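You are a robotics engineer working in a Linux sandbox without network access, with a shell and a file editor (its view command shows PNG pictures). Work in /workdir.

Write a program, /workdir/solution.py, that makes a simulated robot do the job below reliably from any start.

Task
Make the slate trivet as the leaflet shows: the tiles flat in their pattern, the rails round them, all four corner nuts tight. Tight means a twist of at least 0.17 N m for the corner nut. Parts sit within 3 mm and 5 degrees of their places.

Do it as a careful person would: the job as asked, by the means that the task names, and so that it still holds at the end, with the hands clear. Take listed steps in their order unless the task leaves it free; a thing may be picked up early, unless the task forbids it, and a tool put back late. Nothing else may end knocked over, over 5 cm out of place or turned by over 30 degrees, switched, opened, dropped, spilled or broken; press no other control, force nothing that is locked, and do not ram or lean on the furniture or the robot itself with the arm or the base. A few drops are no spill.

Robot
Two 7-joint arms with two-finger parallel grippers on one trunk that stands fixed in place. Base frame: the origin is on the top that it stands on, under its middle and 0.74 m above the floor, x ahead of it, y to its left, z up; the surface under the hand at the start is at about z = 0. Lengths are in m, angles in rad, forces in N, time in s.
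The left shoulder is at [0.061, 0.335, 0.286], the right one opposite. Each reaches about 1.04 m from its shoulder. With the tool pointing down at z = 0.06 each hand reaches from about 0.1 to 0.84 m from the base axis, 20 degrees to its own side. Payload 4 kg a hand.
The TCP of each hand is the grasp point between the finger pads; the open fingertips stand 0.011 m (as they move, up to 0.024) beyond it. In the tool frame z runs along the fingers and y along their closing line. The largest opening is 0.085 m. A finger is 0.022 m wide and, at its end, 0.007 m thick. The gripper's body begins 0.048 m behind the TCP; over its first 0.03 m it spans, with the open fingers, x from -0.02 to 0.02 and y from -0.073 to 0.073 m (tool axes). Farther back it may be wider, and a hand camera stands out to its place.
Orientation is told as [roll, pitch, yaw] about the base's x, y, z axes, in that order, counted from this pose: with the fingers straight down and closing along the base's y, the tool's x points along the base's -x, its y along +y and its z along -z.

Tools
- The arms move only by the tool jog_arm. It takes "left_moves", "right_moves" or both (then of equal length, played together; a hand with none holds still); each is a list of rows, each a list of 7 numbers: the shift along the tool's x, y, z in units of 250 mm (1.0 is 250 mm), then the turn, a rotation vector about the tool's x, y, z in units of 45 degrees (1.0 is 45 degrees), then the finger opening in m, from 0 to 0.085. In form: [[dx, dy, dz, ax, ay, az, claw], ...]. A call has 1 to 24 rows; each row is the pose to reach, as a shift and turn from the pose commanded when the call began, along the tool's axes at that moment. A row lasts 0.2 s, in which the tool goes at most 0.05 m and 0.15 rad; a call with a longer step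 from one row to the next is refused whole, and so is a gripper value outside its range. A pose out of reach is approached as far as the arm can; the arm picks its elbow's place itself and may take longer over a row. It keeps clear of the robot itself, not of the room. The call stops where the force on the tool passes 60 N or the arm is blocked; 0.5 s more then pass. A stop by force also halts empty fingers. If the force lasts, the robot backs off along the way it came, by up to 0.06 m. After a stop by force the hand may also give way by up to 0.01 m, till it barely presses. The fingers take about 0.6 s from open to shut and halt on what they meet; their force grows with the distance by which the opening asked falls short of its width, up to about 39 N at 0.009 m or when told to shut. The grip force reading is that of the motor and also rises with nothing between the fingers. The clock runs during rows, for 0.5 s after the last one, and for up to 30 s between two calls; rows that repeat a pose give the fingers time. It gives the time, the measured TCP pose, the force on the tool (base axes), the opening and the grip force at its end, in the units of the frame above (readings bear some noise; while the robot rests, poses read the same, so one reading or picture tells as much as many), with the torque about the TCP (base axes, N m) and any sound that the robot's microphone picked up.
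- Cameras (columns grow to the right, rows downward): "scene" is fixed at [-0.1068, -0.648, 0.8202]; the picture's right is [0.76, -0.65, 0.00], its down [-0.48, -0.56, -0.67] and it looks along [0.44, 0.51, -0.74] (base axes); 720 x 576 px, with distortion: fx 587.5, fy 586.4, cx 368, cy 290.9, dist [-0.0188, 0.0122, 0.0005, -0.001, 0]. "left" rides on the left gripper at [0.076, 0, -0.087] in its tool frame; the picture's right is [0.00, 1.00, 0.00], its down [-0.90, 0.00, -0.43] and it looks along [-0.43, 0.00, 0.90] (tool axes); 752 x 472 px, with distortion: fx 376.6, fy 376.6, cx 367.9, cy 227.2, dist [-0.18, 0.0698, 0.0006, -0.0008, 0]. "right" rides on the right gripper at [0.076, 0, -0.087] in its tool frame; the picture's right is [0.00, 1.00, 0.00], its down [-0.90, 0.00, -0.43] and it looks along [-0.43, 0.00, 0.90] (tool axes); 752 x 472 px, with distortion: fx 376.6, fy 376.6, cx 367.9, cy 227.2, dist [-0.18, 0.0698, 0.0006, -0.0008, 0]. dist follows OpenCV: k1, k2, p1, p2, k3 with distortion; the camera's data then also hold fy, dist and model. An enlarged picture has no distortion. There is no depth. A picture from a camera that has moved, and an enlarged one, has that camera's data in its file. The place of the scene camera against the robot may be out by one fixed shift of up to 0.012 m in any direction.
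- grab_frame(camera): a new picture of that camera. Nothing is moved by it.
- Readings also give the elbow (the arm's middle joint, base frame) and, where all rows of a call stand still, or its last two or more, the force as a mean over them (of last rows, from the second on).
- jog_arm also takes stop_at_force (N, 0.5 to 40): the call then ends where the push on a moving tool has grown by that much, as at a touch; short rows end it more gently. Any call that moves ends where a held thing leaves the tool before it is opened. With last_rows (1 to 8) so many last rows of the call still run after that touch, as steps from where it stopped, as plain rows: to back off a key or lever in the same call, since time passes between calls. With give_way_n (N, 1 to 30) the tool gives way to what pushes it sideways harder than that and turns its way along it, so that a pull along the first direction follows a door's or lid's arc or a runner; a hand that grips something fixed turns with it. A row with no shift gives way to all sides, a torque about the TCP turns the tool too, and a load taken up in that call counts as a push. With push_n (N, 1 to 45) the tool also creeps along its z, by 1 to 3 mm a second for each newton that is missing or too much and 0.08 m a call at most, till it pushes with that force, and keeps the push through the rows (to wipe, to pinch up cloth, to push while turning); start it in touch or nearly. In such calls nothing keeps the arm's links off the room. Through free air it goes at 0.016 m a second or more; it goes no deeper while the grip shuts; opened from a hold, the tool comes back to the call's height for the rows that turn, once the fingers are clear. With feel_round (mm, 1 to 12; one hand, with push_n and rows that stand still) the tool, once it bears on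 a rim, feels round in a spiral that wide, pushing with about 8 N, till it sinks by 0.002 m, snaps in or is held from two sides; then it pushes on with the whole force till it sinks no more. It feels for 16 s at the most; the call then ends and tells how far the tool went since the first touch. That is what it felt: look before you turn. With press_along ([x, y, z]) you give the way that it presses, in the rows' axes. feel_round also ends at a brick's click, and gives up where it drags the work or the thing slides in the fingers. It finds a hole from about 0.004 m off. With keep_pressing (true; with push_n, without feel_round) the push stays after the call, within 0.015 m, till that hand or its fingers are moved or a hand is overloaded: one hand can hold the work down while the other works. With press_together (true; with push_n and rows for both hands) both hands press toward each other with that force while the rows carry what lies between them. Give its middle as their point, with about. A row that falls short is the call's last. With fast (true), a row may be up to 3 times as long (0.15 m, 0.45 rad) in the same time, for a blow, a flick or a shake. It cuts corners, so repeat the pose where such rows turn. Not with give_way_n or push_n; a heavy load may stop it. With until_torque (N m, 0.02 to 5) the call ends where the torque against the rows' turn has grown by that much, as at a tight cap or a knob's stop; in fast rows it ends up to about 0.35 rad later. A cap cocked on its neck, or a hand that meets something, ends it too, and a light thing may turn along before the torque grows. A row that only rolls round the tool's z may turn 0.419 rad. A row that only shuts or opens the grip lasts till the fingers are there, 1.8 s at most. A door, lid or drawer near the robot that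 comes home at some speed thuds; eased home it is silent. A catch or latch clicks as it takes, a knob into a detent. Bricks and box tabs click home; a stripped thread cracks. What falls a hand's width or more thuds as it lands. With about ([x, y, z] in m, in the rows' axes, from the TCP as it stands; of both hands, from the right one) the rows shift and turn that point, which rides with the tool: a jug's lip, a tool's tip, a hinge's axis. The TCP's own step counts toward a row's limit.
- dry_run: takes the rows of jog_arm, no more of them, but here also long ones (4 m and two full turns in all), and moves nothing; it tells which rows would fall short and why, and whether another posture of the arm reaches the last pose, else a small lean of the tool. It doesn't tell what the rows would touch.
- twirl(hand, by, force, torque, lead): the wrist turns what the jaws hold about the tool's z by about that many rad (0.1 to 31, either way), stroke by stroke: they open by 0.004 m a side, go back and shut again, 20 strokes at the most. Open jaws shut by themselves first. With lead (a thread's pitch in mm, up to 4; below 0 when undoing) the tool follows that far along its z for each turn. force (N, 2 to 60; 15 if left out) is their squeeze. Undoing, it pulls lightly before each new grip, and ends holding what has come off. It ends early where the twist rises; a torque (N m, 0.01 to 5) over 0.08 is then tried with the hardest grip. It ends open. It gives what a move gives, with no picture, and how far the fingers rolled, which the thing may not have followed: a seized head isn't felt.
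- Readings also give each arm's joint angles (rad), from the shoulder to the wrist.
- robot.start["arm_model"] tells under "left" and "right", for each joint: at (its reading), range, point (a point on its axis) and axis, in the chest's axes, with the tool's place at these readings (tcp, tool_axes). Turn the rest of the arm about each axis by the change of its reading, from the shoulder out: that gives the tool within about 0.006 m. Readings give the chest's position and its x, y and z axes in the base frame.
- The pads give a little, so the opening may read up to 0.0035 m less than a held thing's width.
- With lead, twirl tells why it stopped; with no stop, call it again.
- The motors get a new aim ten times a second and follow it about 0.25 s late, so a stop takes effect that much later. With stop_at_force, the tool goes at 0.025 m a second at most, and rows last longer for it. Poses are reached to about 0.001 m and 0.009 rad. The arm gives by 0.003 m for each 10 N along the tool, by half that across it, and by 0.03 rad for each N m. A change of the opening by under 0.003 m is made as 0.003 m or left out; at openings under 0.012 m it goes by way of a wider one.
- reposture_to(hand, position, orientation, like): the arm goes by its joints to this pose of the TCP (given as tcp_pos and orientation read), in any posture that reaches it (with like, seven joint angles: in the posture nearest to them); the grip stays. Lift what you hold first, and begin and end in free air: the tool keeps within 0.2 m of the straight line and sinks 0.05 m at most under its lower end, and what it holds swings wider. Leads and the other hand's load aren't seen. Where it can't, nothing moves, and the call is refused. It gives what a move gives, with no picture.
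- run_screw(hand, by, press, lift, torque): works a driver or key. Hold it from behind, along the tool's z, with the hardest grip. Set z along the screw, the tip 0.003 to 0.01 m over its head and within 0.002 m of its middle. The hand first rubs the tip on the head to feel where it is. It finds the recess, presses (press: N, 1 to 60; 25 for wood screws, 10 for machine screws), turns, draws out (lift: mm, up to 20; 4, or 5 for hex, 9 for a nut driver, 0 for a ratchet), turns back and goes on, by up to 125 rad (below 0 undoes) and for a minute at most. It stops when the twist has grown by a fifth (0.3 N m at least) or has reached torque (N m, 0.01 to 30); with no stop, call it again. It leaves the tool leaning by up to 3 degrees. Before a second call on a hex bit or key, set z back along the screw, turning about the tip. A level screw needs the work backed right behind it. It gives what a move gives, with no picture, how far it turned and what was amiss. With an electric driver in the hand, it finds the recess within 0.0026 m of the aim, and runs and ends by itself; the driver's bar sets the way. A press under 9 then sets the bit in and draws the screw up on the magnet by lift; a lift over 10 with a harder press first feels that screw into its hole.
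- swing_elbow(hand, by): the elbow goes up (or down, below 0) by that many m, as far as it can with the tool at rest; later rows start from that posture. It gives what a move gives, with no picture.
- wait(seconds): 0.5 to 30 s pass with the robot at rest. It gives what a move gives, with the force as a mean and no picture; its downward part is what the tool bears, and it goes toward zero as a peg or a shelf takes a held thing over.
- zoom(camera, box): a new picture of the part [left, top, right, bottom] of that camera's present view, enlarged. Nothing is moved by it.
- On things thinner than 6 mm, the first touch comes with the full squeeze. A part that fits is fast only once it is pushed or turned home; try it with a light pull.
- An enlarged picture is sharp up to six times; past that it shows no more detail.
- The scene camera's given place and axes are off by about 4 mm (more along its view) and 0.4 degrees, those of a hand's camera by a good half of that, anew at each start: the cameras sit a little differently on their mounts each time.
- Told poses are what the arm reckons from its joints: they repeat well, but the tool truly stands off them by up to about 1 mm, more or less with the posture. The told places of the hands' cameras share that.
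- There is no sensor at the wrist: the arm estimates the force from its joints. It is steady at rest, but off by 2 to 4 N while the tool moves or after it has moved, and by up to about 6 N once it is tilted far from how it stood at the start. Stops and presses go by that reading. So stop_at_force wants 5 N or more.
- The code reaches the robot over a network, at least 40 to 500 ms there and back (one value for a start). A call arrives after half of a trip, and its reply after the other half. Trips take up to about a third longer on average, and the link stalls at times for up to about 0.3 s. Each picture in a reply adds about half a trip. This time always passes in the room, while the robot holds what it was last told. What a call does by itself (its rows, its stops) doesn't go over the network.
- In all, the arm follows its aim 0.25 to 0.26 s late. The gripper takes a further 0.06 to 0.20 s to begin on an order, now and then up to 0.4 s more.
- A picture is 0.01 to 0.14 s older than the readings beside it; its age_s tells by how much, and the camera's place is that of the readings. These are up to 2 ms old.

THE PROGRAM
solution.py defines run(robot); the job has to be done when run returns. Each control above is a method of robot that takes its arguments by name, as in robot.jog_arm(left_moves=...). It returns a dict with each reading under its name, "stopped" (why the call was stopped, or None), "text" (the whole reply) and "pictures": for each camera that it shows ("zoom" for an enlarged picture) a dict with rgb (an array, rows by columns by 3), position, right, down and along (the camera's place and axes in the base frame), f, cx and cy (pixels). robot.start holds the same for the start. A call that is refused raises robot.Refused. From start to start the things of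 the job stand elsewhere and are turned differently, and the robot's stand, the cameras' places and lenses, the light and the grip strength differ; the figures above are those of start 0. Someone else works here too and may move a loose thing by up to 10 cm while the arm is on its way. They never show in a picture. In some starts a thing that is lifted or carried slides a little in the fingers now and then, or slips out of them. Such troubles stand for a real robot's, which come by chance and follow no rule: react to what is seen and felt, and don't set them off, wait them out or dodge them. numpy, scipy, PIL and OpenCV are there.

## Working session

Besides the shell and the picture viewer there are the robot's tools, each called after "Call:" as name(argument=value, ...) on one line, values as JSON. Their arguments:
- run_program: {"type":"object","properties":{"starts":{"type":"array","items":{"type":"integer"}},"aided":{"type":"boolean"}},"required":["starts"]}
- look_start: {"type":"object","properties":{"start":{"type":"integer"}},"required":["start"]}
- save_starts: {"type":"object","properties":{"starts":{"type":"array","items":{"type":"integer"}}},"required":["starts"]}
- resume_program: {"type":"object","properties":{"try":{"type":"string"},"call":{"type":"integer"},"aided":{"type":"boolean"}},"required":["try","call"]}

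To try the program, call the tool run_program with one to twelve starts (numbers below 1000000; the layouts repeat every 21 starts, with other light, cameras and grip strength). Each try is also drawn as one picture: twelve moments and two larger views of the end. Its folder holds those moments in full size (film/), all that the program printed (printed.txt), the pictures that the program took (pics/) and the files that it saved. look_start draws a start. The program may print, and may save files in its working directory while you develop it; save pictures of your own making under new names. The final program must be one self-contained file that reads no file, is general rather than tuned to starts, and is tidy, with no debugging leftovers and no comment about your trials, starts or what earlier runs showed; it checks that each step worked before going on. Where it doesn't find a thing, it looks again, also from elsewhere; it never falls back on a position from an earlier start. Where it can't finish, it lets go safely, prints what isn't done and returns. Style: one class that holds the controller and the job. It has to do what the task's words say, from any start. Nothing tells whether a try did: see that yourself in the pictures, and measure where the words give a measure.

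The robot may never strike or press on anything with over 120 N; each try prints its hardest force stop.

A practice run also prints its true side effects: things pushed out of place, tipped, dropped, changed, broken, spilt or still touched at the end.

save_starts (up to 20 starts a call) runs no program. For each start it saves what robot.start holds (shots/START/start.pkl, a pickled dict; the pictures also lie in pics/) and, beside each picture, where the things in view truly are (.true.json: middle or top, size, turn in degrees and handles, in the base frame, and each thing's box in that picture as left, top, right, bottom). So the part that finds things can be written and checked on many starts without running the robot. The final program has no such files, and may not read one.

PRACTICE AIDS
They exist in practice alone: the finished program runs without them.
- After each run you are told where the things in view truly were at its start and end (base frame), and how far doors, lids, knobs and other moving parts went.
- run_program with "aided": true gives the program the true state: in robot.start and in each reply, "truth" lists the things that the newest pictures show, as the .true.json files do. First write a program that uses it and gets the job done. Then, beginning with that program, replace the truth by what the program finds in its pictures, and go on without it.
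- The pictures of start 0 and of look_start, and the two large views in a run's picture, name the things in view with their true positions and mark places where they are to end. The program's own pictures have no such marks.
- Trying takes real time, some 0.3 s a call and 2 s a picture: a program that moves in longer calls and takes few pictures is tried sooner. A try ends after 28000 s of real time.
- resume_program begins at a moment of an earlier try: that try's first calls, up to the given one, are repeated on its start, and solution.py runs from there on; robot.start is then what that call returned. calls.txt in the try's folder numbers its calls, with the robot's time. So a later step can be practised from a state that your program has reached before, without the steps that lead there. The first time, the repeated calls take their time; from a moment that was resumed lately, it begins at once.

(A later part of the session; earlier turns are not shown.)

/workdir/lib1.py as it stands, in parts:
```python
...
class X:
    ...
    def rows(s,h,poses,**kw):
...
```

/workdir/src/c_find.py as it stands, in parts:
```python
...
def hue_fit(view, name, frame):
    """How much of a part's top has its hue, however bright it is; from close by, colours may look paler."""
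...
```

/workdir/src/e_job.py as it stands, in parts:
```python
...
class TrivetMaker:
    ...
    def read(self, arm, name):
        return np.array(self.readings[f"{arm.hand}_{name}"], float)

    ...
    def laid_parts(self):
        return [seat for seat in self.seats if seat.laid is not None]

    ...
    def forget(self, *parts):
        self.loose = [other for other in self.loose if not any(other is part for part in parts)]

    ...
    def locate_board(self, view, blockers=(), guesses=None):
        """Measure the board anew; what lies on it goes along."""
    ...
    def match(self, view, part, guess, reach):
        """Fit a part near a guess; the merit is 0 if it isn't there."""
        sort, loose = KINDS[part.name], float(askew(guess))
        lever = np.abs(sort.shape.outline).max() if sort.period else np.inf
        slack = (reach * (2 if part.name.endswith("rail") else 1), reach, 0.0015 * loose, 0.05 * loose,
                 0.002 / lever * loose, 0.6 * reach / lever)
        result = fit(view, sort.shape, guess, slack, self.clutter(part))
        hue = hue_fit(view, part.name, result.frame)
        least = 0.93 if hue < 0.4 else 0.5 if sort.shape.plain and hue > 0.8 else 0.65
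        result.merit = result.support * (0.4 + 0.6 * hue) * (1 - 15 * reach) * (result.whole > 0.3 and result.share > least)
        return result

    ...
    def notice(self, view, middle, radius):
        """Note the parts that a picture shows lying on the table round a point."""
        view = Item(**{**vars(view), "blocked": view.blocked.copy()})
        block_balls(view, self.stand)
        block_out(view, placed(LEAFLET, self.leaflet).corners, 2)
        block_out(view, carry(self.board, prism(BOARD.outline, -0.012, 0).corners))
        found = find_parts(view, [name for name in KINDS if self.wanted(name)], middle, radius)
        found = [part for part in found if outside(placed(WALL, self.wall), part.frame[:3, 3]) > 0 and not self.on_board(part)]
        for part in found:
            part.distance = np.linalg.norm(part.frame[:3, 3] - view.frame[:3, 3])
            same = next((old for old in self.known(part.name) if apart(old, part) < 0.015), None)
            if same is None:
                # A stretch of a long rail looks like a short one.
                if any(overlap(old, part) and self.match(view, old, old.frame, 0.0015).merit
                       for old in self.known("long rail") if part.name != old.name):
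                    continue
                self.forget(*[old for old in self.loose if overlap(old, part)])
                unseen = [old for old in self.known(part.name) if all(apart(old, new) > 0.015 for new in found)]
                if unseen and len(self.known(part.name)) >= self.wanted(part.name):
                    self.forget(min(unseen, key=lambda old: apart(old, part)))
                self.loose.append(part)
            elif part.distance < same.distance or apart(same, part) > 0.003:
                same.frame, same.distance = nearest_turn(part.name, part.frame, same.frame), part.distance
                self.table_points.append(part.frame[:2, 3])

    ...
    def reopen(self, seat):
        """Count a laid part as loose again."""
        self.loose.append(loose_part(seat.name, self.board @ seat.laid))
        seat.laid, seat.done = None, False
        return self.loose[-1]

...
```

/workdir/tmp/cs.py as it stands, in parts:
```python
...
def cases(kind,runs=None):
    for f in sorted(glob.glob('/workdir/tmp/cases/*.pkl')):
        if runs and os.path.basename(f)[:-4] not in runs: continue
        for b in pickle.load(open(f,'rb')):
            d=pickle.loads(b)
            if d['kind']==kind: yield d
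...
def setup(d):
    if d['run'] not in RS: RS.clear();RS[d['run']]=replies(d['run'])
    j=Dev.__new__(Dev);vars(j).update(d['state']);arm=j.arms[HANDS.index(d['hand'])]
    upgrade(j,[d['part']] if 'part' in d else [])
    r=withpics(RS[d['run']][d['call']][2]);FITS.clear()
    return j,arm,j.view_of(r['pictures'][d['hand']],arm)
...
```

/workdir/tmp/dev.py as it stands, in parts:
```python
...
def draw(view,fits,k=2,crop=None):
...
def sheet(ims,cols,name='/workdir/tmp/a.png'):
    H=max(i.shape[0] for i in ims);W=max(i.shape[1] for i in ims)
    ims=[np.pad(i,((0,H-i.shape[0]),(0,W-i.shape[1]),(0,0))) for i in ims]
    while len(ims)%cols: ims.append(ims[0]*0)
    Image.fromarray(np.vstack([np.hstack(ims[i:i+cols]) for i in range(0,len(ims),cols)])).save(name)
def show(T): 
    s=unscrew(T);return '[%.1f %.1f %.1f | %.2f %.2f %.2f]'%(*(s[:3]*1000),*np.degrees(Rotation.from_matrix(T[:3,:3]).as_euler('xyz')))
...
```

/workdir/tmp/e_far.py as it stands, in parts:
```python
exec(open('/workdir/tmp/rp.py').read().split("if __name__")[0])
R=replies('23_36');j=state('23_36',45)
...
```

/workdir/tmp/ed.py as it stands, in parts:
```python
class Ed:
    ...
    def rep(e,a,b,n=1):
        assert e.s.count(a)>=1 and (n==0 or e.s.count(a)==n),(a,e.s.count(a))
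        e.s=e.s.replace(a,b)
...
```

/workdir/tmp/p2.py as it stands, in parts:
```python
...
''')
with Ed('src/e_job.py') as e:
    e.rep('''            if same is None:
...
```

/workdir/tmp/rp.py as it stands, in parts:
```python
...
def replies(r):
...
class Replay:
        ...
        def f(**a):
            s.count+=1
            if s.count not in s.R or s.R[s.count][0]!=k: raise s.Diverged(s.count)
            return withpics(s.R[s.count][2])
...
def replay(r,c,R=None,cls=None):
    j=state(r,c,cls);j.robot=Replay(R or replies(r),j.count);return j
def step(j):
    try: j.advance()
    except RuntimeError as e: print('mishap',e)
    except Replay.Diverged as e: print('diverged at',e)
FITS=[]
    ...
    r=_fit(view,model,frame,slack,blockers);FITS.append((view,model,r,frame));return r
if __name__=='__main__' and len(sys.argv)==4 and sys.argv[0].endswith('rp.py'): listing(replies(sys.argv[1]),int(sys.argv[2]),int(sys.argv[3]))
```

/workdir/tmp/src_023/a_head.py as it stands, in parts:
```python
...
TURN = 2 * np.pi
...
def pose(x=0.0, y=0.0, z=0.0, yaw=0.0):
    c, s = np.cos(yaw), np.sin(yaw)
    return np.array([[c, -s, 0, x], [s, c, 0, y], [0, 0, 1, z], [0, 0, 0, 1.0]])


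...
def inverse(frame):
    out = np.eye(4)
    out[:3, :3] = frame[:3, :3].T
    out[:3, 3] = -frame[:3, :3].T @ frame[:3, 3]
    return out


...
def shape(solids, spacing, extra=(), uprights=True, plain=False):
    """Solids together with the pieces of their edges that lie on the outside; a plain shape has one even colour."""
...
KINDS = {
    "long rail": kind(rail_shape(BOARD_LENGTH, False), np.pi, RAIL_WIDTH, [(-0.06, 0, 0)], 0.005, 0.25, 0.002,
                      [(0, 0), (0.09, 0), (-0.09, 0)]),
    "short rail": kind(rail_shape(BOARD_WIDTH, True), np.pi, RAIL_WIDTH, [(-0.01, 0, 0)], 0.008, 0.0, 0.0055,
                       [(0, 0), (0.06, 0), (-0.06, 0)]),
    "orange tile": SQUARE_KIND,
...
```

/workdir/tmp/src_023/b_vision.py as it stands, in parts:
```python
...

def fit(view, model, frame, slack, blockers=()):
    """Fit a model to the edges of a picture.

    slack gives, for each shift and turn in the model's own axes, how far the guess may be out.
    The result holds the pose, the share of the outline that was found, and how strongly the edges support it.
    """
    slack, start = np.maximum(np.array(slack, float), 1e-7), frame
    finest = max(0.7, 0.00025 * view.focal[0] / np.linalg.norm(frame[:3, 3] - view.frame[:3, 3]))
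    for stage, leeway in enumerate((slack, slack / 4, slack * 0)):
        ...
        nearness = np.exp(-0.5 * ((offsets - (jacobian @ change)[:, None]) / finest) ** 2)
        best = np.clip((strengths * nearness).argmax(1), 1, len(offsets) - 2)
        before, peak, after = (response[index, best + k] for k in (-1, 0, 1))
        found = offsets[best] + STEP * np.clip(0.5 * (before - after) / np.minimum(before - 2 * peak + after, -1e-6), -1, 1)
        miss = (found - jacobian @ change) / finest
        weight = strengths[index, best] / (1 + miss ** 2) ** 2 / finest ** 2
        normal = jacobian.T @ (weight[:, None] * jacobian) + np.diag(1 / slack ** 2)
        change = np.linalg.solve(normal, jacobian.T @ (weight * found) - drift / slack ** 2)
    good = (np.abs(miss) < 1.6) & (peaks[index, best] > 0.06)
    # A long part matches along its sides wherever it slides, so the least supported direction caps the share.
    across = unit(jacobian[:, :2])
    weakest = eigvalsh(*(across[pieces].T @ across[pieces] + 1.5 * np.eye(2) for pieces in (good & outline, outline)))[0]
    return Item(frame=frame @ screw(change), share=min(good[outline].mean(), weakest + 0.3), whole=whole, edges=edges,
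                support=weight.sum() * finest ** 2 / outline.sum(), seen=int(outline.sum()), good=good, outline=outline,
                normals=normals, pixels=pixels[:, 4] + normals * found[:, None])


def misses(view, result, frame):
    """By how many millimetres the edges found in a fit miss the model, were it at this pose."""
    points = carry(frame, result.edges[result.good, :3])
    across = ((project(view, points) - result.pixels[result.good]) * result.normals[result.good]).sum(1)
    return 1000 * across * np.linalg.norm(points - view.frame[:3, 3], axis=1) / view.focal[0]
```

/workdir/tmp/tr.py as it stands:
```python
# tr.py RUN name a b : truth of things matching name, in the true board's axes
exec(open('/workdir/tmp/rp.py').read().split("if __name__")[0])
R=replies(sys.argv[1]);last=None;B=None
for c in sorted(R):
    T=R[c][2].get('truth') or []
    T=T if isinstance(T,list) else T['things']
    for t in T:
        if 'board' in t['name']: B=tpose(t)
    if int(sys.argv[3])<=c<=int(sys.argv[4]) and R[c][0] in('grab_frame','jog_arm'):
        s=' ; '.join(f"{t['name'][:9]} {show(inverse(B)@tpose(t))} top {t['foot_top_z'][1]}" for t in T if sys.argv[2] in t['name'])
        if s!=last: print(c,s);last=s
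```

```bash
cd /workdir && python tmp/rp.py 23_28 470 510 | cut -c1-150; grep -n "" runs/023_start28/printed.txt | sed -n 18,40p; cat > tmp/e_m.py <<'E'
exec(open('/workdir/tmp/rp.py').read().split("if __name__")[0])
def look(run,c,pick=lambda F:F,k=2):
    R=replies(run);j=replay(run,c-1,R);FITS.clear();print('from',j.count);step(j)
    return j,R
E
cat > tmp/x.py <<'E'
exec(open('/workdir/tmp/e_m.py').read())
j,R=look('23_28',461)
for v,m,r,g in FITS: print(len(m.edges),show(inverse(j.board)@g),show(inverse(j.board)@r.frame),'sh %.2f wh %.2f sup %.2f seen %d'%(r.share,r.whole,r.support,r.seen), 'hue %.2f'%hue_fit(v,'orange tile',r.frame))
a=draw(FITS[-1][0],[FITS[0][2],FITS[-1][2]],2)
j,R=look('23_28',459)
for v,m,r,g in FITS[:8]: print(len(m.edges),show(inverse(j.board)@g),show(inverse(j.board)@r.frame),'sh %.2f wh %.2f sup %.2f seen %d'%(r.share,r.whole,r.support,r.seen), 'hue %.2f'%hue_fit(v,'orange tile',r.frame))
b=draw(FITS[-1][0],[f[2] for f in FITS[1::2]],2)
sheet([a,b],1)
E
python tmp/x.py
```

```text
470 794.8 jog_ l 5 {'stop_at_force': 6} [604.3 -201.6 42.7 | 0.06 17.53 115.91] op 0.0137 gf 0 F [0.1 0.7 1.8] Tz 0.05 stopped in row 5 (left hand): t
471 796.2 jog_ l 3  [604.8 -216.9 42.6 | 0.00 17.59 115.91] op 0.0137 gf 0 F [0.2 0.8 3.4] Tz 0.01  
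472 797.2 jog_ l 1  [604.9 -217.4 42.6 | 0.00 17.59 115.91] op 0.0137 gf 0 F [0.1 0.8 3.3] Tz 0.05  
473 798.1 jog_ l 1  [604.3 -218.0 42.5 | -0.11 17.70 115.91] op 0.0137 gf 0 F [0.7 0.3 2.8] Tz 0.03  
474 799.6 jog_ l 2  [587.3 -185.9 80.8 | 0.11 17.42 115.91] op 0.0137 gf 0 F [ 0.2 -0.8 -0.3] Tz -0.20  
475 799.6 grab l 0  [587.3 -185.9 80.8 | 0.11 17.42 115.91] op 0.0137 gf 0 F [ 0.2 -0.8 -0.3] Tz -0.20  ['523_left.png']
476 803.4 jog_ l 9  [461.6 -101.4 141.1 | 0.11 -0.17 53.17] op 0.0847 gf 0 F [-0.5 -0.2 -0.1] Tz -0.12  
477 803.4 grab l 0  [461.6 -101.4 141.1 | 0.11 -0.17 53.17] op 0.0847 gf 0 F [-0.5 -0.2 -0.1] Tz -0.12  ['525_left.png']
478 807.9 jog_ l 9  [306.1 68.3 391.5 | 0.23 -0.11 102.10] op 0.0847 gf 0 F [-0.5 -0.7 -0.1] Tz 0.06  
479 811.5 jog_ r 10  [566.6 -248.4 101.5 | 0.11 0.00 -135.68] op 0.0562 gf 0 F [0.  0.6 2. ] Tz 0.05  
480 811.5 grab r 0  [566.6 -248.4 101.5 | 0.11 0.00 -135.68] op 0.0562 gf 0 F [0.  0.6 2. ] Tz 0.05  ['528_right.png']
481 813.6 jog_ r 2  [566.5 -249.2 54.3 | 0.06 -0.11 -135.28] op 0.0425 gf 0 F [-1.7 -0.2  0.9] Tz -0.01  
482 815.4 jog_ r 5 {'stop_at_force': 8} [566.2 -248.8 31.3 | 0.06 -0.11 -135.28] op 0.0425 gf 0 F [ 0.3 -0.1  3.2] Tz 0.21  
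483 817.4 jog_ r 1  [566.6 -248.7 32.0 | 0.17 0.00 -135.28] op 0.0259 gf 30 F [0. 0. 7.] Tz 0.13  
484 819.0 jog_ r 4  [544.8 -198.4 93.6 | -0.34 0.29 -134.82] op 0.0259 gf 30 F [-0.4  1.2  1.5] Tz -0.01  
485 819.0 grab r 0  [544.8 -198.4 93.6 | -0.34 0.29 -134.82] op 0.0259 gf 30 F [-0.4  1.2  1.5] Tz -0.01  ['534_right.png']
486 820.8 jog_ r 1  [543.2 -196.6 84.5 | -0.06 0.57 -134.30] op 0.0259 gf 31 F [0.5 0.2 1.3] Tz -0.14  
487 822.1 jog_ r 2  [545.9 -198.0 85.1 | 0.11 0.40 -134.70] op 0.0259 gf 31 F [ 1.4 -1.2  1.5] Tz -0.17  
488 823.3 jog_ r 2  [544.7 -197.9 85.9 | 0.11 0.52 -134.59] op 0.0259 gf 31 F [ 0.1 -0.6  1.2] Tz 0.05  
489 823.3 grab r 0  [544.7 -197.9 85.9 | 0.11 0.52 -134.59] op 0.0259 gf 31 F [ 0.1 -0.6  1.2] Tz 0.05  ['538_right.png']
490 825.7 jog_ r 6 {'stop_at_force': 8} [544.2 -197.7 56.8 | 0.11 0.52 -134.59] op 0.0259 gf 30 F [-0.9  0.   2.6] Tz 0.21  
491 827.4 jog_ r 1  [544.2 -197.7 57.0 | 0.11 0.52 -134.59] op 0.0329 gf 0 F [-1.1  0.2  3.1] Tz 0.21  
492 828.7 jog_ r 2  [544.1 -197.4 127.3 | 0.11 0.52 -134.59] op 0.0329 gf 0 F [-0.6  1.2  2.3] Tz 0.14  
493 828.7 grab r 0  [544.1 -197.4 127.3 | 0.11 0.52 -134.59] op 0.0329 gf 0 F [-0.6  1.2  2.3] Tz 0.14  ['542_right.png']
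494 830.9 jog_ r 3  [537.7 -204.0 69.1 | -0.29 0.11 -134.59] op 0.0141 gf 0 F [-0.6  1.4  2.3] Tz 0.03  
495 832.7 jog_ r 5 {'stop_at_force': 12} [538.0 -204.2 60.3 | -0.23 0.11 -134.59] op 0.0141 gf 0 F [-1.7  0.2  3.1] Tz -0.05 stopped in row 5 (right h
496 834.1 jog_ r 3  [513.3 -229.3 99.6 | 0.29 0.00 -134.65] op 0.0141 gf 0 F [ 0.6 -0.6  1.5] Tz 0.09  
497 834.1 grab r 0  [513.3 -229.3 99.6 | 0.29 0.00 -134.65] op 0.0141 gf 0 F [ 0.6 -0.6  1.5] Tz 0.09  ['546_right.png']
498 837.0 jog_ r 7  [539.2 -450.2 96.2 | -0.23 -0.17 -179.91] op 0.0540 gf 0 F [ 0.1 -0.1  0.9] Tz 0.11  
499 837.0 grab r 0  [539.2 -450.2 96.2 | -0.23 -0.17 -179.91] op 0.0540 gf 0 F [ 0.1 -0.1  0.9] Tz 0.11  ['548_right.png']
500 838.8 jog_ r 2  [539.6 -450.2 47.8 | 0.00 -0.29 -179.79] op 0.0400 gf 0 F [-1.1  2.   2.5] Tz 0.26  
501 840.6 jog_ r 5 {'stop_at_force': 8} [539.0 -450.1 25.4 | 0.00 -0.23 -179.79] op 0.0400 gf 0 F [-0.2  1.2  2.4] Tz -0.02  
502 842.0 jog_ r 1  [538.9 -450.2 25.5 | 0.00 -0.23 -179.79] op 0.0248 gf 31 F [-0.3  1.2  2.8] Tz -0.02  
503 844.4 jog_ r 8  [478.9 -262.6 87.7 | 0.17 0.00 -152.81] op 0.0248 gf 31 F [-0.6  0.3  0.9] Tz 0.07  
504 844.4 grab r 0  [478.9 -262.6 87.7 | 0.17 0.00 -152.81] op 0.0248 gf 31 F [-0.6  0.3  0.9] Tz 0.07  ['553_right.png']
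505 845.9 jog_ r 1  [478.3 -262.8 77.0 | 0.11 0.00 -152.92] op 0.0248 gf 31 F [-0.7 -0.3  1. ] Tz 0.13  
506 845.9 grab r 0  [478.3 -262.8 77.0 | 0.11 0.00 -152.92] op 0.0248 gf 31 F [-0.7 -0.3  1. ] Tz 0.13  ['555_right.png']
507 847.6 jog_ r 2  [478.9 -263.2 77.5 | 0.11 0.00 -152.92] op 0.0248 gf 31 F [-1.5  0.1  0.8] Tz -0.14  
508 847.6 grab r 0  [478.9 -263.2 77.5 | 0.11 0.00 -152.92] op 0.0248 gf 31 F [-1.5  0.1  0.8] Tz -0.14  ['557_right.png']
509 849.7 jog_ r 3 {'stop_at_force': 6} [478.6 -263.5 67.2 | 0.11 -0.00 -152.98] op 0.0248 gf 31 F [-0.3 -0.1  1.8] Tz 0.04 stopped in row 3 (right ha
510 850.9 jog_ r 1  [478.6 -262.8 67.1 | 0.11 0.00 -152.92] op 0.0314 gf 0 F [-0.7 -0.1  1.7] Tz 0.04  
18:  643.9 s  [373] grey tile laid, 0.2 mm and 0.3 degrees off
19:  706.7 s  [411] grey tile laid, 0.4 mm and 0.1 degrees off
20:  710.2 s  [413] the black tile needs a closer look
21:  721.6 s  [420] black tile laid, 1.4 mm and 0.0 degrees off
22:  759.3 s  [446] short rail laid, 0.9 mm and 0.2 degrees off
23:  761.5 s  [448] the black tile needs a closer look
24:  772.8 s  [457] black tile laid, 0.5 mm and 0.2 degrees off
25:  774.9 s  [459] the orange tile needs a closer look
26:  777.8 s  [461] the orange tile isn't where it was
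27:  786.4 s  [466] orange tile laid, 0.7 mm and 0.3 degrees off
28:  834.1 s  [497] short rail laid, 0.1 mm and 0.1 degrees off
29:  852.0 s  [512] nut laid, 1.3 mm and 0.0 degrees off
30: 1063.0 s  [550] nut tight
31: 1083.6 s  [567] nut laid, 1.2 mm and 0.0 degrees off
32: 1296.0 s  [607] nut tight
33: 1325.7 s  [624] nut laid, 0.6 mm and 0.0 degrees off
34: 1534.8 s  [662] nut tight
35: 1573.3 s  [687] nut laid, 0.3 mm and 0.0 degrees off
36: 1799.3 s  [731] nut tight
37: 1804.5 s  [734] the trivet is finished
from 459
mishap the orange tile isn't where it was
1694 [-0.3 -0.1 0.9 | 0.30 0.19 0.09] [0.0 0.0 0.0 | 0.00 0.00 0.00] sh 0.85 wh 0.55 sup 0.66 seen 281 hue 0.37
68 [-0.3 -34.4 0.0 | 0.00 0.00 -134.80] [-0.5 -34.3 -0.0 | -0.00 -0.00 -135.30] sh 0.47 wh 1.00 sup 0.39 seen 32 hue 1.00
68 [-0.3 -34.4 0.0 | 0.00 0.00 -134.80] [-0.5 -34.3 0.0 | 0.00 0.00 -135.36] sh 0.47 wh 1.00 sup 0.38 seen 32 hue 1.00
from 457
  774.9 s  the orange tile needs a closer look
1762 [-0.2 1.9 1.0 | 0.38 0.24 -0.14] [0.0 0.0 0.0 | 0.00 0.00 0.00] sh 0.86 wh 0.85 sup 0.73 seen 437 hue 0.28
68 [-1.1 34.2 0.0 | 0.00 0.00 44.89] [0.0 35.1 0.0 | -0.00 0.00 44.53] sh 0.79 wh 1.00 sup 0.47 seen 39 hue 1.00
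68 [-1.1 34.2 0.0 | 0.00 0.00 44.89] [0.0 35.1 0.0 | 0.00 -0.00 44.51] sh 0.79 wh 1.00 sup 0.47 seen 39 hue 1.00
68 [-0.3 -34.4 0.0 | 0.00 0.00 -134.80] [-1.3 -35.2 0.0 | -0.00 -0.00 -135.02] sh 0.50 wh 0.97 sup 0.34 seen 32 hue 1.00
68 [-0.3 -34.4 0.0 | 0.00 0.00 -134.80] [-1.3 -35.2 0.0 | 0.00 0.00 -135.03] sh 0.50 wh 0.97 sup 0.34 seen 32 hue 1.00
68 [34.0 -0.4 0.0 | 0.00 0.00 44.54] [34.1 -0.4 0.0 | 0.00 0.00 44.51] sh 1.00 wh 1.00 sup 0.73 seen 40 hue 0.00
68 [34.0 -0.4 0.0 | 0.00 0.00 44.54] [34.1 -0.4 0.0 | -0.00 0.00 44.50] sh 1.00 wh 1.00 sup 0.74 seen 40 hue 0.00
68 [-34.8 0.1 0.0 | 0.00 0.00 -135.23] [-34.7 0.3 -0.0 | -0.00 -0.00 -135.39] sh 1.00 wh 1.00 sup 0.82 seen 32 hue 0.00
```

View /workdir/tmp/a.png

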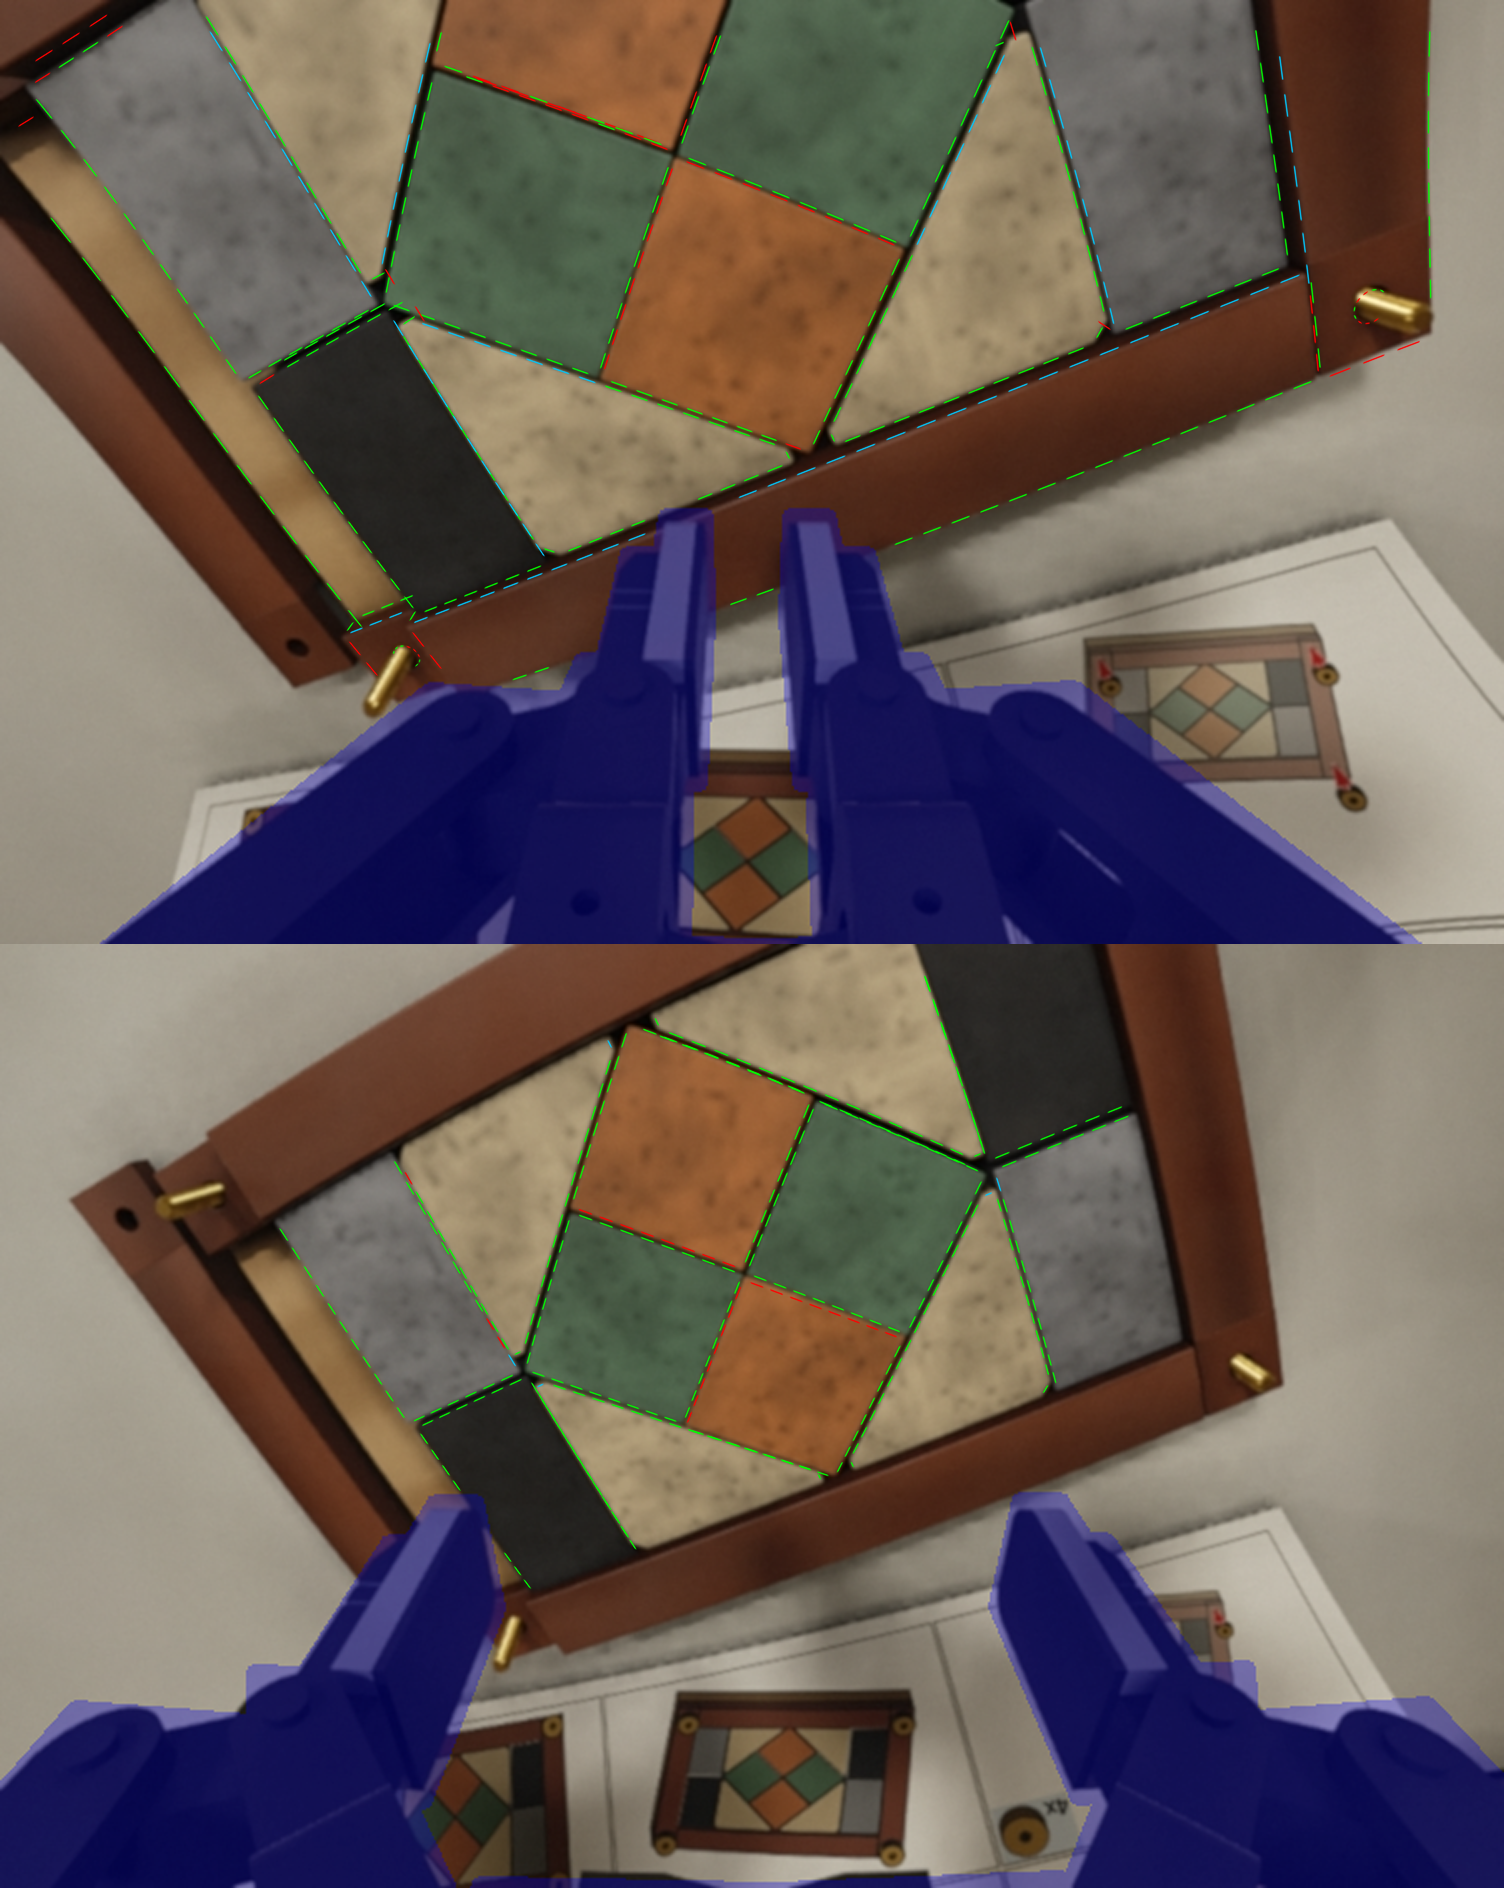

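```bash
cd /workdir && cat tmp/e_spot.py tmp/e_insp.py tmp/e_stray.py; ls tmp/cases; ls tmp/*.py | tr '\n' ' '
```

```text
exec(open('/workdir/tmp/cs.py').read())
ims=[];rows=[]
for d in cases('spot',sys.argv[1:]):
    j,arm,v=setup(d);p=d['part'];ok=j.spot(v,p,d['guesses']);r=next((f[2] for f in FITS if f[2].frame is p.frame),max((f[2] for f in FITS),key=lambda r:r.share))
    ch=unscrew(inverse(d['old'])@p.frame);tag=f"{d['run']}:{d['call']} {p.name}"
    rows.append((r.share,r.whole,j.on_board(p),'tile' in p.name))
    if not ok or r.share<.75 or (d['ok'] and np.hypot(*ch[:2])>.0007):
        print(tag,'old',d['ok'],'new',ok,'sh %.2f wh %.2f hue %.2f'%(r.share,r.whole,hue_fit(v,p.name,r.frame)),'change',(1000*ch[:3]).round(1),show(inverse(j.board)@r.frame) if j.on_board(p) else '',flush=True)
        ims.append(crop(v,[r],tag,2,125,100))
rows=np.array(rows)
for on in (0,1):
    for t in (0,1): x=rows[(rows[:,2]==on)&(rows[:,3]==t)];print(on,t,len(x),np.percentile(x[:,0],[0,5,25,50]).round(2),np.percentile(x[:,1],[0,5,25,50]).round(2))
sheet(ims[:16],4);sheet(ims[16:32] or ims,4,'tmp/b.png')
exec(open('/workdir/tmp/cs.py').read())
for d in cases('inspect',sys.argv[1:]):
    j,arm,v=setup(d);j.look=lambda a:v;j.overlook=lambda h:arm;j.say=lambda t:print('   ',t)
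    before={id(s):s.laid for s in j.seats}
    for s in j.seats: s.rounds=0
    t=time.time();j.inspect();print(d['run'],d['call'],'%.1fs'%(time.time()-t),' '.join('%s %.1f'%(s.name[:2],1000*np.hypot(*(s.laid-s.frame)[:2,3])) for s in j.seats if s.laid is not None and 'tile' in s.name))
    for p in j.loose:
        if j.on_board(p): print('      loose',p.name,show(inverse(j.board)@p.frame))
exec(open('/workdir/tmp/cs.py').read())
import copy
ims=[];n=0;ok=0
for k,d in enumerate(cases('spot',sys.argv[1:])):
    if k%5: continue
    j,arm,v=setup(d);p=d['part']
    if not j.on_board(p) or not j.spot(v,p,d['guesses']): continue
    j.forget(p);before=len(j.loose);t=time.time();block_balls(v,j.stand)
    pass
    j.find_stray(v,p.name,p.frame[:2,3]+(.03,.02),.2);n+=1
    tag=f"{d['run']}:{d['call']} {p.name}"
    if len(j.loose)>before:
        q=j.loose[-1];e=shortfall(nearest_turn(p.name,q.frame,p.frame),p.frame)
        if np.linalg.norm(e[:3])<.003: ok+=1;continue
        print(tag,'WRONG',show(inverse(j.board)@q.frame),show(inverse(j.board)@p.frame),'%.1fs'%(time.time()-t),flush=True)
        ims.append(crop(v,[fit(v,KINDS[p.name].shape,q.frame,(1e-5,)*6)],tag,1,250,200))
    else:
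        print(tag,'missed',show(inverse(j.board)@p.frame),'%.1fs'%(time.time()-t),flush=True)
        ims.append(crop(v,[fit(v,KINDS[p.name].shape,p.frame,(1e-5,)*6)],tag+' miss',1,250,200))
print(ok,n);sheet(ims[:12],3)
21_0.pkl
21_11.pkl
21_13.pkl
21_15.pkl
21_18.pkl
21_2.pkl
21_20.pkl
21_4.pkl
21_5.pkl
21_7.pkl
21_8.pkl
21_9.pkl
tmp/an1.py tmp/an2.py tmp/an3.py tmp/ba.py tmp/bl.py tmp/col.py tmp/col2.py tmp/collect.py tmp/cs.py tmp/dev.py tmp/devrun.py tmp/dr.py tmp/e2.py tmp/e3.py tmp/e_cand.py tmp/e_cand2.py tmp/e_cand3.py tmp/e_far.py tmp/e_insp.py tmp/e_load.py tmp/e_m.py tmp/e_room.py tmp/e_scene.py tmp/e_spot.py tmp/e_stray.py tmp/e_stray2.py tmp/e_stray3.py tmp/ed.py tmp/exp_q.py tmp/f1.py tmp/f2.py tmp/f3.py tmp/f4.py tmp/f5.py tmp/fm.py tmp/g1.py tmp/geo.py tmp/hue.py tmp/i1.py tmp/i2.py tmp/i3.py tmp/i4.py tmp/ins.py tmp/k1.py tmp/k2.py tmp/k3.py tmp/lay.py tmp/leaf.py tmp/leaf2.py tmp/mast.py tmp/mock.py tmp/mos.py tmp/mount.py tmp/mv.py tmp/mv2.py tmp/mv3.py tmp/mv4.py tmp/mv5.py tmp/mv6.py tmp/mv7.py tmp/mv8.py tmp/nh.py tmp/nt.py tmp/nt2.py tmp/ov.py tmp/p1.py tmp/p2.py tmp/p3.py tmp/p4.py tmp/probe_sol.py tmp/probe_up.py tmp/rp.py tmp/sheet.py tmp/st.py tmp/t1.py tmp/t2.py tmp/t3.py tmp/th.py tmp/tr.py tmp/tw.py tmp/v1.py tmp/v2.py tmp/vw.py tmp/why.py tmp/why2.py tmp/why3.py tmp/x.py 
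```

```bash
cd /workdir && cat > tmp/e_tol.py <<'E'
exec(open('/workdir/tmp/cs.py').read())
src=open('/workdir/src/b_vision.py').read();src=src[src.index('def fit('):src.index('def misses')].replace('< 1.6)','< TOL)')
exec(src);rows=[];dice=np.random.default_rng(0)
def both(v,p,g,reach,j):
    global TOL
    out=[]
    for TOL in (1.6,2.4,3.2): r=j.match(v,p,g,reach);out.append(r.share)
    return r,out
for d in cases('inspect',sys.argv[2:]):
    TOL=1.6;j,arm,v=setup(d);j.locate_board(v)
    for s in j.laid_parts():
        if 'tile' not in s.name: continue
        laid=s.laid;p=j.reopen(s);r,o=both(v,p,p.frame,.0015,j);rows.append((1,*o,hue_fit(v,p.name,r.frame),r.support))
        a=dice.uniform(0,TURN);g=p.frame@pose(.009*np.cos(a),.009*np.sin(a),0,dice.normal()*.1)
        w,o=both(v,p,g,.0015,j)
        if np.linalg.norm((w.frame-r.frame)[:2,3])>.003: rows.append((0,*o,hue_fit(v,p.name,w.frame),w.support))
        j.forget(p);s.laid=laid
np.save(sys.argv[1],rows)
E
export OMP_NUM_THREADS=1 OPENBLAS_NUM_THREADS=1
(python tmp/e_tol.py tmp/t1.npy 21_0 21_11 21_13 21_15 21_18 21_2 & python tmp/e_tol.py tmp/t2.npy 21_20 21_4 21_5 21_7 21_8 21_9; wait)
python - <<'E'
import numpy as np
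r=np.vstack([np.load('/workdir/tmp/t%d.npy'%k) for k in (1,2)])
for lab,q in((1,[0,1,5,25,50]),(0,[50,75,90,95,99,100])):
    x=r[r[:,0]==lab];print(lab,len(x))
    for k in (1,2,3,4,5): print('  ',np.percentile(x[:,k],q).round(2))
E
```

```text
1 348
   [0.55 0.62 0.69 0.93 1.  ]
   [0.63 0.7  0.8  1.   1.  ]
   [0.63 0.74 0.88 1.   1.  ]
   [0.57 0.93 0.99 1.   1.  ]
   [0.31 0.34 0.45 0.59 0.74]
0 347
   [0.39 0.5  0.63 0.73 0.96 1.  ]
   [0.44 0.56 0.68 0.77 0.96 1.  ]
   [0.48 0.59 0.72 0.81 0.96 1.  ]
   [0.88 0.92 0.99 1.   1.   1.  ]
   [0.16 0.3  0.39 0.5  0.64 0.71]
```

```bash
cd /workdir && cat > tmp/p3.py <<'E'
exec(open('tmp/ed.py').read())
with Ed('src/b_vision.py') as e:
    e.rep('''    good = (np.abs(miss) < 1.6) & (peaks''','''    # The two edges of a narrow joint between tiles blur into one.
    good = (np.abs(miss) < (2.4 if model.plain else 1.6)) & (peaks''')
with Ed('src/e_job.py') as e:
    e.rep("else 0.5 if sort.shape.plain and hue > 0.8","else 0.55 if sort.shape.plain and hue > 0.8")
E
python tmp/p3.py; cat > tmp/x.py <<'E'
exec(open('/workdir/tmp/e_m.py').read())
ims=[]
for run,c,name in (('23_28',78,'long rail'),('23_30',45,'long rail'),('23_30',316,'black tile'),('23_30',416,'nut')):
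    R=replies(run);j=replay(run,c-1,R);FITS.clear();print(run,'from',j.count)
    j.robot.Refused=KeyError
    step(j)
    F=[f for f in FITS if f[1] is KINDS[name].shape and f[0] is FITS[-1][0] or f is FITS[-1]]
    for v,m,r,g in F[-6:]: print(len(m.edges),show(inverse(j.board)@g),show(inverse(j.board)@r.frame),'sh %.2f wh %.2f sup %.2f seen %d'%(r.share,r.whole,r.support,r.seen), 'hue %.2f'%hue_fit(v,name,r.frame))
    if FITS: ims.append(draw(FITS[-1][0],[FITS[-1][2]],1))
sheet(ims,2)
E
python tmp/x.py; python tmp/rp.py 23_30 34 50 | cut -c1-170; python tmp/tr.py 23_30 long 1 60;python tmp/tr.py 23_30 black 1 340
```

```text
23_28 from 74
mishap the long rail isn't where it was
208 [0.3 -83.4 0.0 | 0.00 0.00 179.89] [2.1 -83.1 0.0 | 0.00 0.00 179.90] sh 1.00 wh 0.29 sup 0.80 seen 33 hue 1.00
208 [0.3 -83.4 0.0 | 0.00 0.00 179.89] [2.4 -83.1 0.0 | -0.00 0.00 179.90] sh 1.00 wh 0.29 sup 0.81 seen 33 hue 1.00
23_30 from 43
mishap the long rail isn't where it was
208 [8.9 188.4 -20.0 | -0.00 0.00 6.55] [9.1 184.5 -20.0 | 0.00 0.00 6.29] sh 0.33 wh 1.00 sup 0.28 seen 107 hue 0.10
208 [8.9 188.4 -20.0 | -0.00 0.00 6.55] [4.2 209.9 -20.0 | -0.00 -0.00 6.16] sh 0.60 wh 1.00 sup 0.30 seen 110 hue 0.88
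23_30 from 310
72 [90.5 36.0 0.0 | 0.00 0.00 -0.00] [89.8 34.1 0.0 | -0.00 0.00 0.49] sh 0.71 wh 0.82 sup 0.51 seen 28 hue 1.00
72 [90.5 36.0 0.0 | 0.00 0.00 -0.00] [89.8 34.0 -0.0 | 0.00 -0.00 0.51] sh 0.71 wh 0.82 sup 0.51 seen 28 hue 1.00
72 [108.8 33.5 0.3 | -0.12 -0.09 -0.24] [110.0 34.0 0.3 | -0.12 -0.10 -1.20] sh 0.57 wh 0.82 sup 0.17 seen 28 hue 0.50
72 [108.8 33.5 0.3 | -0.12 -0.09 -0.24] [117.4 34.4 0.3 | -0.12 -0.09 -0.09] sh 0.64 wh 0.82 sup 0.38 seen 28 hue 0.38
23_30 from 414
mishap the nut isn't where it was
60 [108.6 381.5 -19.8 | -0.11 0.01 -88.78] [108.9 382.1 -19.8 | -0.11 0.01 -88.78] sh 0.89 wh 1.00 sup 0.77 seen 36 hue 0.12
60 [108.6 381.5 -19.8 | -0.11 0.01 -88.78] [108.9 382.1 -19.8 | -0.11 0.01 -88.78] sh 0.89 wh 1.00 sup 0.77 seen 36 hue 0.12
34 100.7 jog_ r 4  [404.8 -587.1 280.3 | 0.00 -0.29 74.71] op 0.0853 gf 0 F [-0.4 -1.8 -0.2] Tz 0.15  
35 100.7 grab r 0  [404.8 -587.1 280.3 | 0.00 -0.29 74.71] op 0.0853 gf 0 F [-0.4 -1.8 -0.2] Tz 0.15  ['046_right.png']
36 109.6 jog_ r 24  [336.6 30.7 118.0 | 0.00 -0.23 -106.91] op 0.0561 gf 0 F [ 1.5 -2.8 -2.1] Tz 0.02  
37 111.0 jog_ r 3  [259.8 80.4 98.8 | 0.00 -0.29 -84.80] op 0.0561 gf 0 F [-0.5 -2.5 -0.7] Tz 0.01  
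38 111.0 grab r 0  [259.8 80.4 98.8 | 0.00 -0.29 -84.80] op 0.0561 gf 0 F [-0.5 -2.5 -0.7] Tz 0.01  ['050_right.png']
39 113.3 jog_ r 2  [261.4 81.5 50.3 | -0.11 -0.29 -84.80] op 0.0420 gf 0 F [-0.4 -2.  -3.7] Tz 0.14  
40 115.1 jog_ r 5 {'stop_at_force': 8} [261.7 80.8 38.0 | -0.11 -0.29 -84.91] op 0.0424 gf 0 F [-1.2 -3.   0.6] Tz 0.02 stopped in row 5 (right hand): the force on the to
41 116.3 wait r 0 {'seconds': 0.5} [261.9 80.9 38.1 | 0.00 -0.17 -84.91] op 0.0424 gf 0 F [-1.  -2.6 -0.2] Tz 0.03  
42 118.8 repo l 0  [457.5 675.2 159.9 | -0.00 0.17 -50.42] op 0.0853 gf 0 F [1.4 0.1 2.9] Tz 0.04  
43 120.7 jog_ r 2  [260.4 81.2 83.6 | 0.00 -0.17 -84.91] op 0.0420 gf 0 F [ 0.2 -1.9 -2.6] Tz 0.13  
44 122.2 jog_ r 1  [260.6 81.1 98.9 | 0.11 0.40 -84.40] op 0.0565 gf 0 F [-1.4 -0.2 -0.6] Tz 0.00  
45 122.2 grab r 0  [260.6 81.1 98.9 | 0.11 0.40 -84.40] op 0.0565 gf 0 F [-1.4 -0.2 -0.6] Tz 0.00  ['058_right.png']
46 124.5 wait r 0 {'seconds': 0.5} [260.7 81.1 98.8 | 0.11 0.40 -84.40] op 0.0565 gf 0 F [-1.4 -0.3 -0.7] Tz 0.00  
47 127.0 jog_ r 7  [183.8 82.0 199.7 | 0.29 0.11 -37.99] op 0.0853 gf 0 F [-0.7 -2.4 -1.8] Tz 0.02  
48 127.0 grab r 0  [183.8 82.0 199.7 | 0.29 0.11 -37.99] op 0.0853 gf 0 F [-0.7 -2.4 -1.8] Tz 0.02  ['062_right.png']
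49 133.1 jog_ r 6  [381.4 128.3 199.3 | 0.00 0.11 -56.21] op 0.0853 gf 0 F [-0.4 -1.  -1.5] Tz 0.09  
50 133.1 grab r 0  [381.4 128.3 199.3 | 0.00 0.11 -56.21] op 0.0853 gf 0 F [-0.4 -1.  -1.5] Tz 0.09  ['065_right.png']
1 long rail [32.6 -264.5 -20.0 | 0.00 0.00 5.00] top 0.016 ; long rail [-9.7 -188.2 -20.0 | 0.00 0.00 6.00] top 0.016
39 long rail [32.6 -264.5 -20.0 | 0.00 0.00 5.00] top 0.016 ; long rail [46.6 -204.2 -20.0 | 0.00 0.00 6.00] top 0.016
55 long rail [32.6 -264.5 -20.0 | 0.00 0.00 5.00] top 0.016 ; long rail [47.6 -204.2 -20.0 | 0.00 0.00 6.00] top 0.016
56 long rail [32.6 -264.5 -20.0 | 0.00 0.00 5.00] top 0.016 ; long rail [-0.6 -83.0 43.0 | 0.00 0.00 0.00] top 0.08
57 long rail [32.6 -264.5 -20.0 | 0.00 0.00 5.00] top 0.016 ; long rail [0.4 -83.0 42.0 | 0.00 0.00 0.00] top 0.08
58 long rail [32.6 -264.5 -20.0 | 0.00 0.00 5.00] top 0.016 ; long rail [-0.6 -83.0 33.0 | 0.00 0.00 0.00] top 0.07
59 long rail [32.6 -264.5 -20.0 | 0.00 0.00 5.00] top 0.016 ; long rail [-0.6 -83.0 34.0 | 0.00 0.00 0.00] top 0.07
60 long rail [32.6 -264.5 -20.0 | 0.00 0.00 5.00] top 0.016 ; long rail [-0.6 -83.0 34.0 | 0.00 0.00 0.00] top 0.071
1 black end [479.0 -50.6 -20.0 | 0.00 0.00 127.00] top 0.012
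38 black end [479.0 -50.6 -20.0 | 0.00 0.00 127.00] top 0.012 ; black end [320.7 193.6 -20.0 | 0.00 0.00 -156.00] top 0.012
48 black end [479.0 -50.6 -20.0 | 0.00 0.00 127.00] top 0.012
57 black end [479.0 -50.6 -20.0 | 0.00 0.00 127.00] top 0.012 ; black end [320.7 193.6 -20.0 | 0.00 0.00 -156.00] top 0.012
65 black end [479.0 -50.6 -20.0 | 0.00 0.00 127.00] top 0.012
79 black end [479.0 -50.6 -20.0 | 0.00 0.00 127.00] top 0.012 ; black end [320.7 193.6 -20.0 | 0.00 0.00 -156.00] top 0.012
83 black end [479.0 -50.6 -20.0 | 0.00 0.00 127.00] top 0.012
89 black end [479.0 -50.6 -20.0 | 0.00 0.00 127.00] top 0.012 ; black end [320.7 193.6 -20.0 | 0.00 0.00 -156.00] top 0.012
94 black end [479.0 -50.6 -20.0 | 0.00 0.00 127.00] top 0.012
97 black end [479.0 -50.6 -20.0 | 0.00 0.00 127.00] top 0.012 ; black end [320.7 193.6 -20.0 | 0.00 0.00 -156.00] top 0.012
101 black end [479.0 -50.6 -20.0 | 0.00 0.00 127.00] top 0.012
110 black end [479.0 -50.6 -20.0 | 0.00 0.00 127.00] top 0.012 ; black end [320.7 193.6 -20.0 | 0.00 0.00 -156.00] top 0.012
132 black end [479.0 -50.6 -20.0 | 0.00 0.00 127.00] top 0.012
299 black end [477.9 -49.7 -20.0 | 0.00 0.00 127.00] top 0.012
300 black end [-109.4 -33.9 44.0 | 0.00 0.00 180.00] top 0.076
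302 black end [-109.5 -31.9 22.0 | 0.00 0.00 180.00] top 0.054
303 black end [-109.4 -33.9 19.0 | 0.00 0.00 180.00] top 0.052
304 black end [-109.4 -33.9 20.0 | 0.00 0.00 180.00] top 0.052
305 black end [-109.4 -33.9 20.0 | 0.00 0.00 180.00] top 0.053
306 black end [-109.4 -33.9 20.0 | 0.00 0.00 180.00] top 0.052
307 black end [-109.4 -33.9 0.0 | 0.00 0.00 180.00] top 0.032
314 black end [-90.4 -33.6 0.0 | 0.00 0.00 180.00] top 0.032
324 black end [-89.4 -33.6 0.0 | 0.00 0.00 180.00] top 0.032
329 black end [-90.4 -33.6 0.0 | 0.00 0.00 180.00] top 0.032
330 black end [-90.4 -35.6 0.0 | 0.00 0.00 180.00] top 0.032
```

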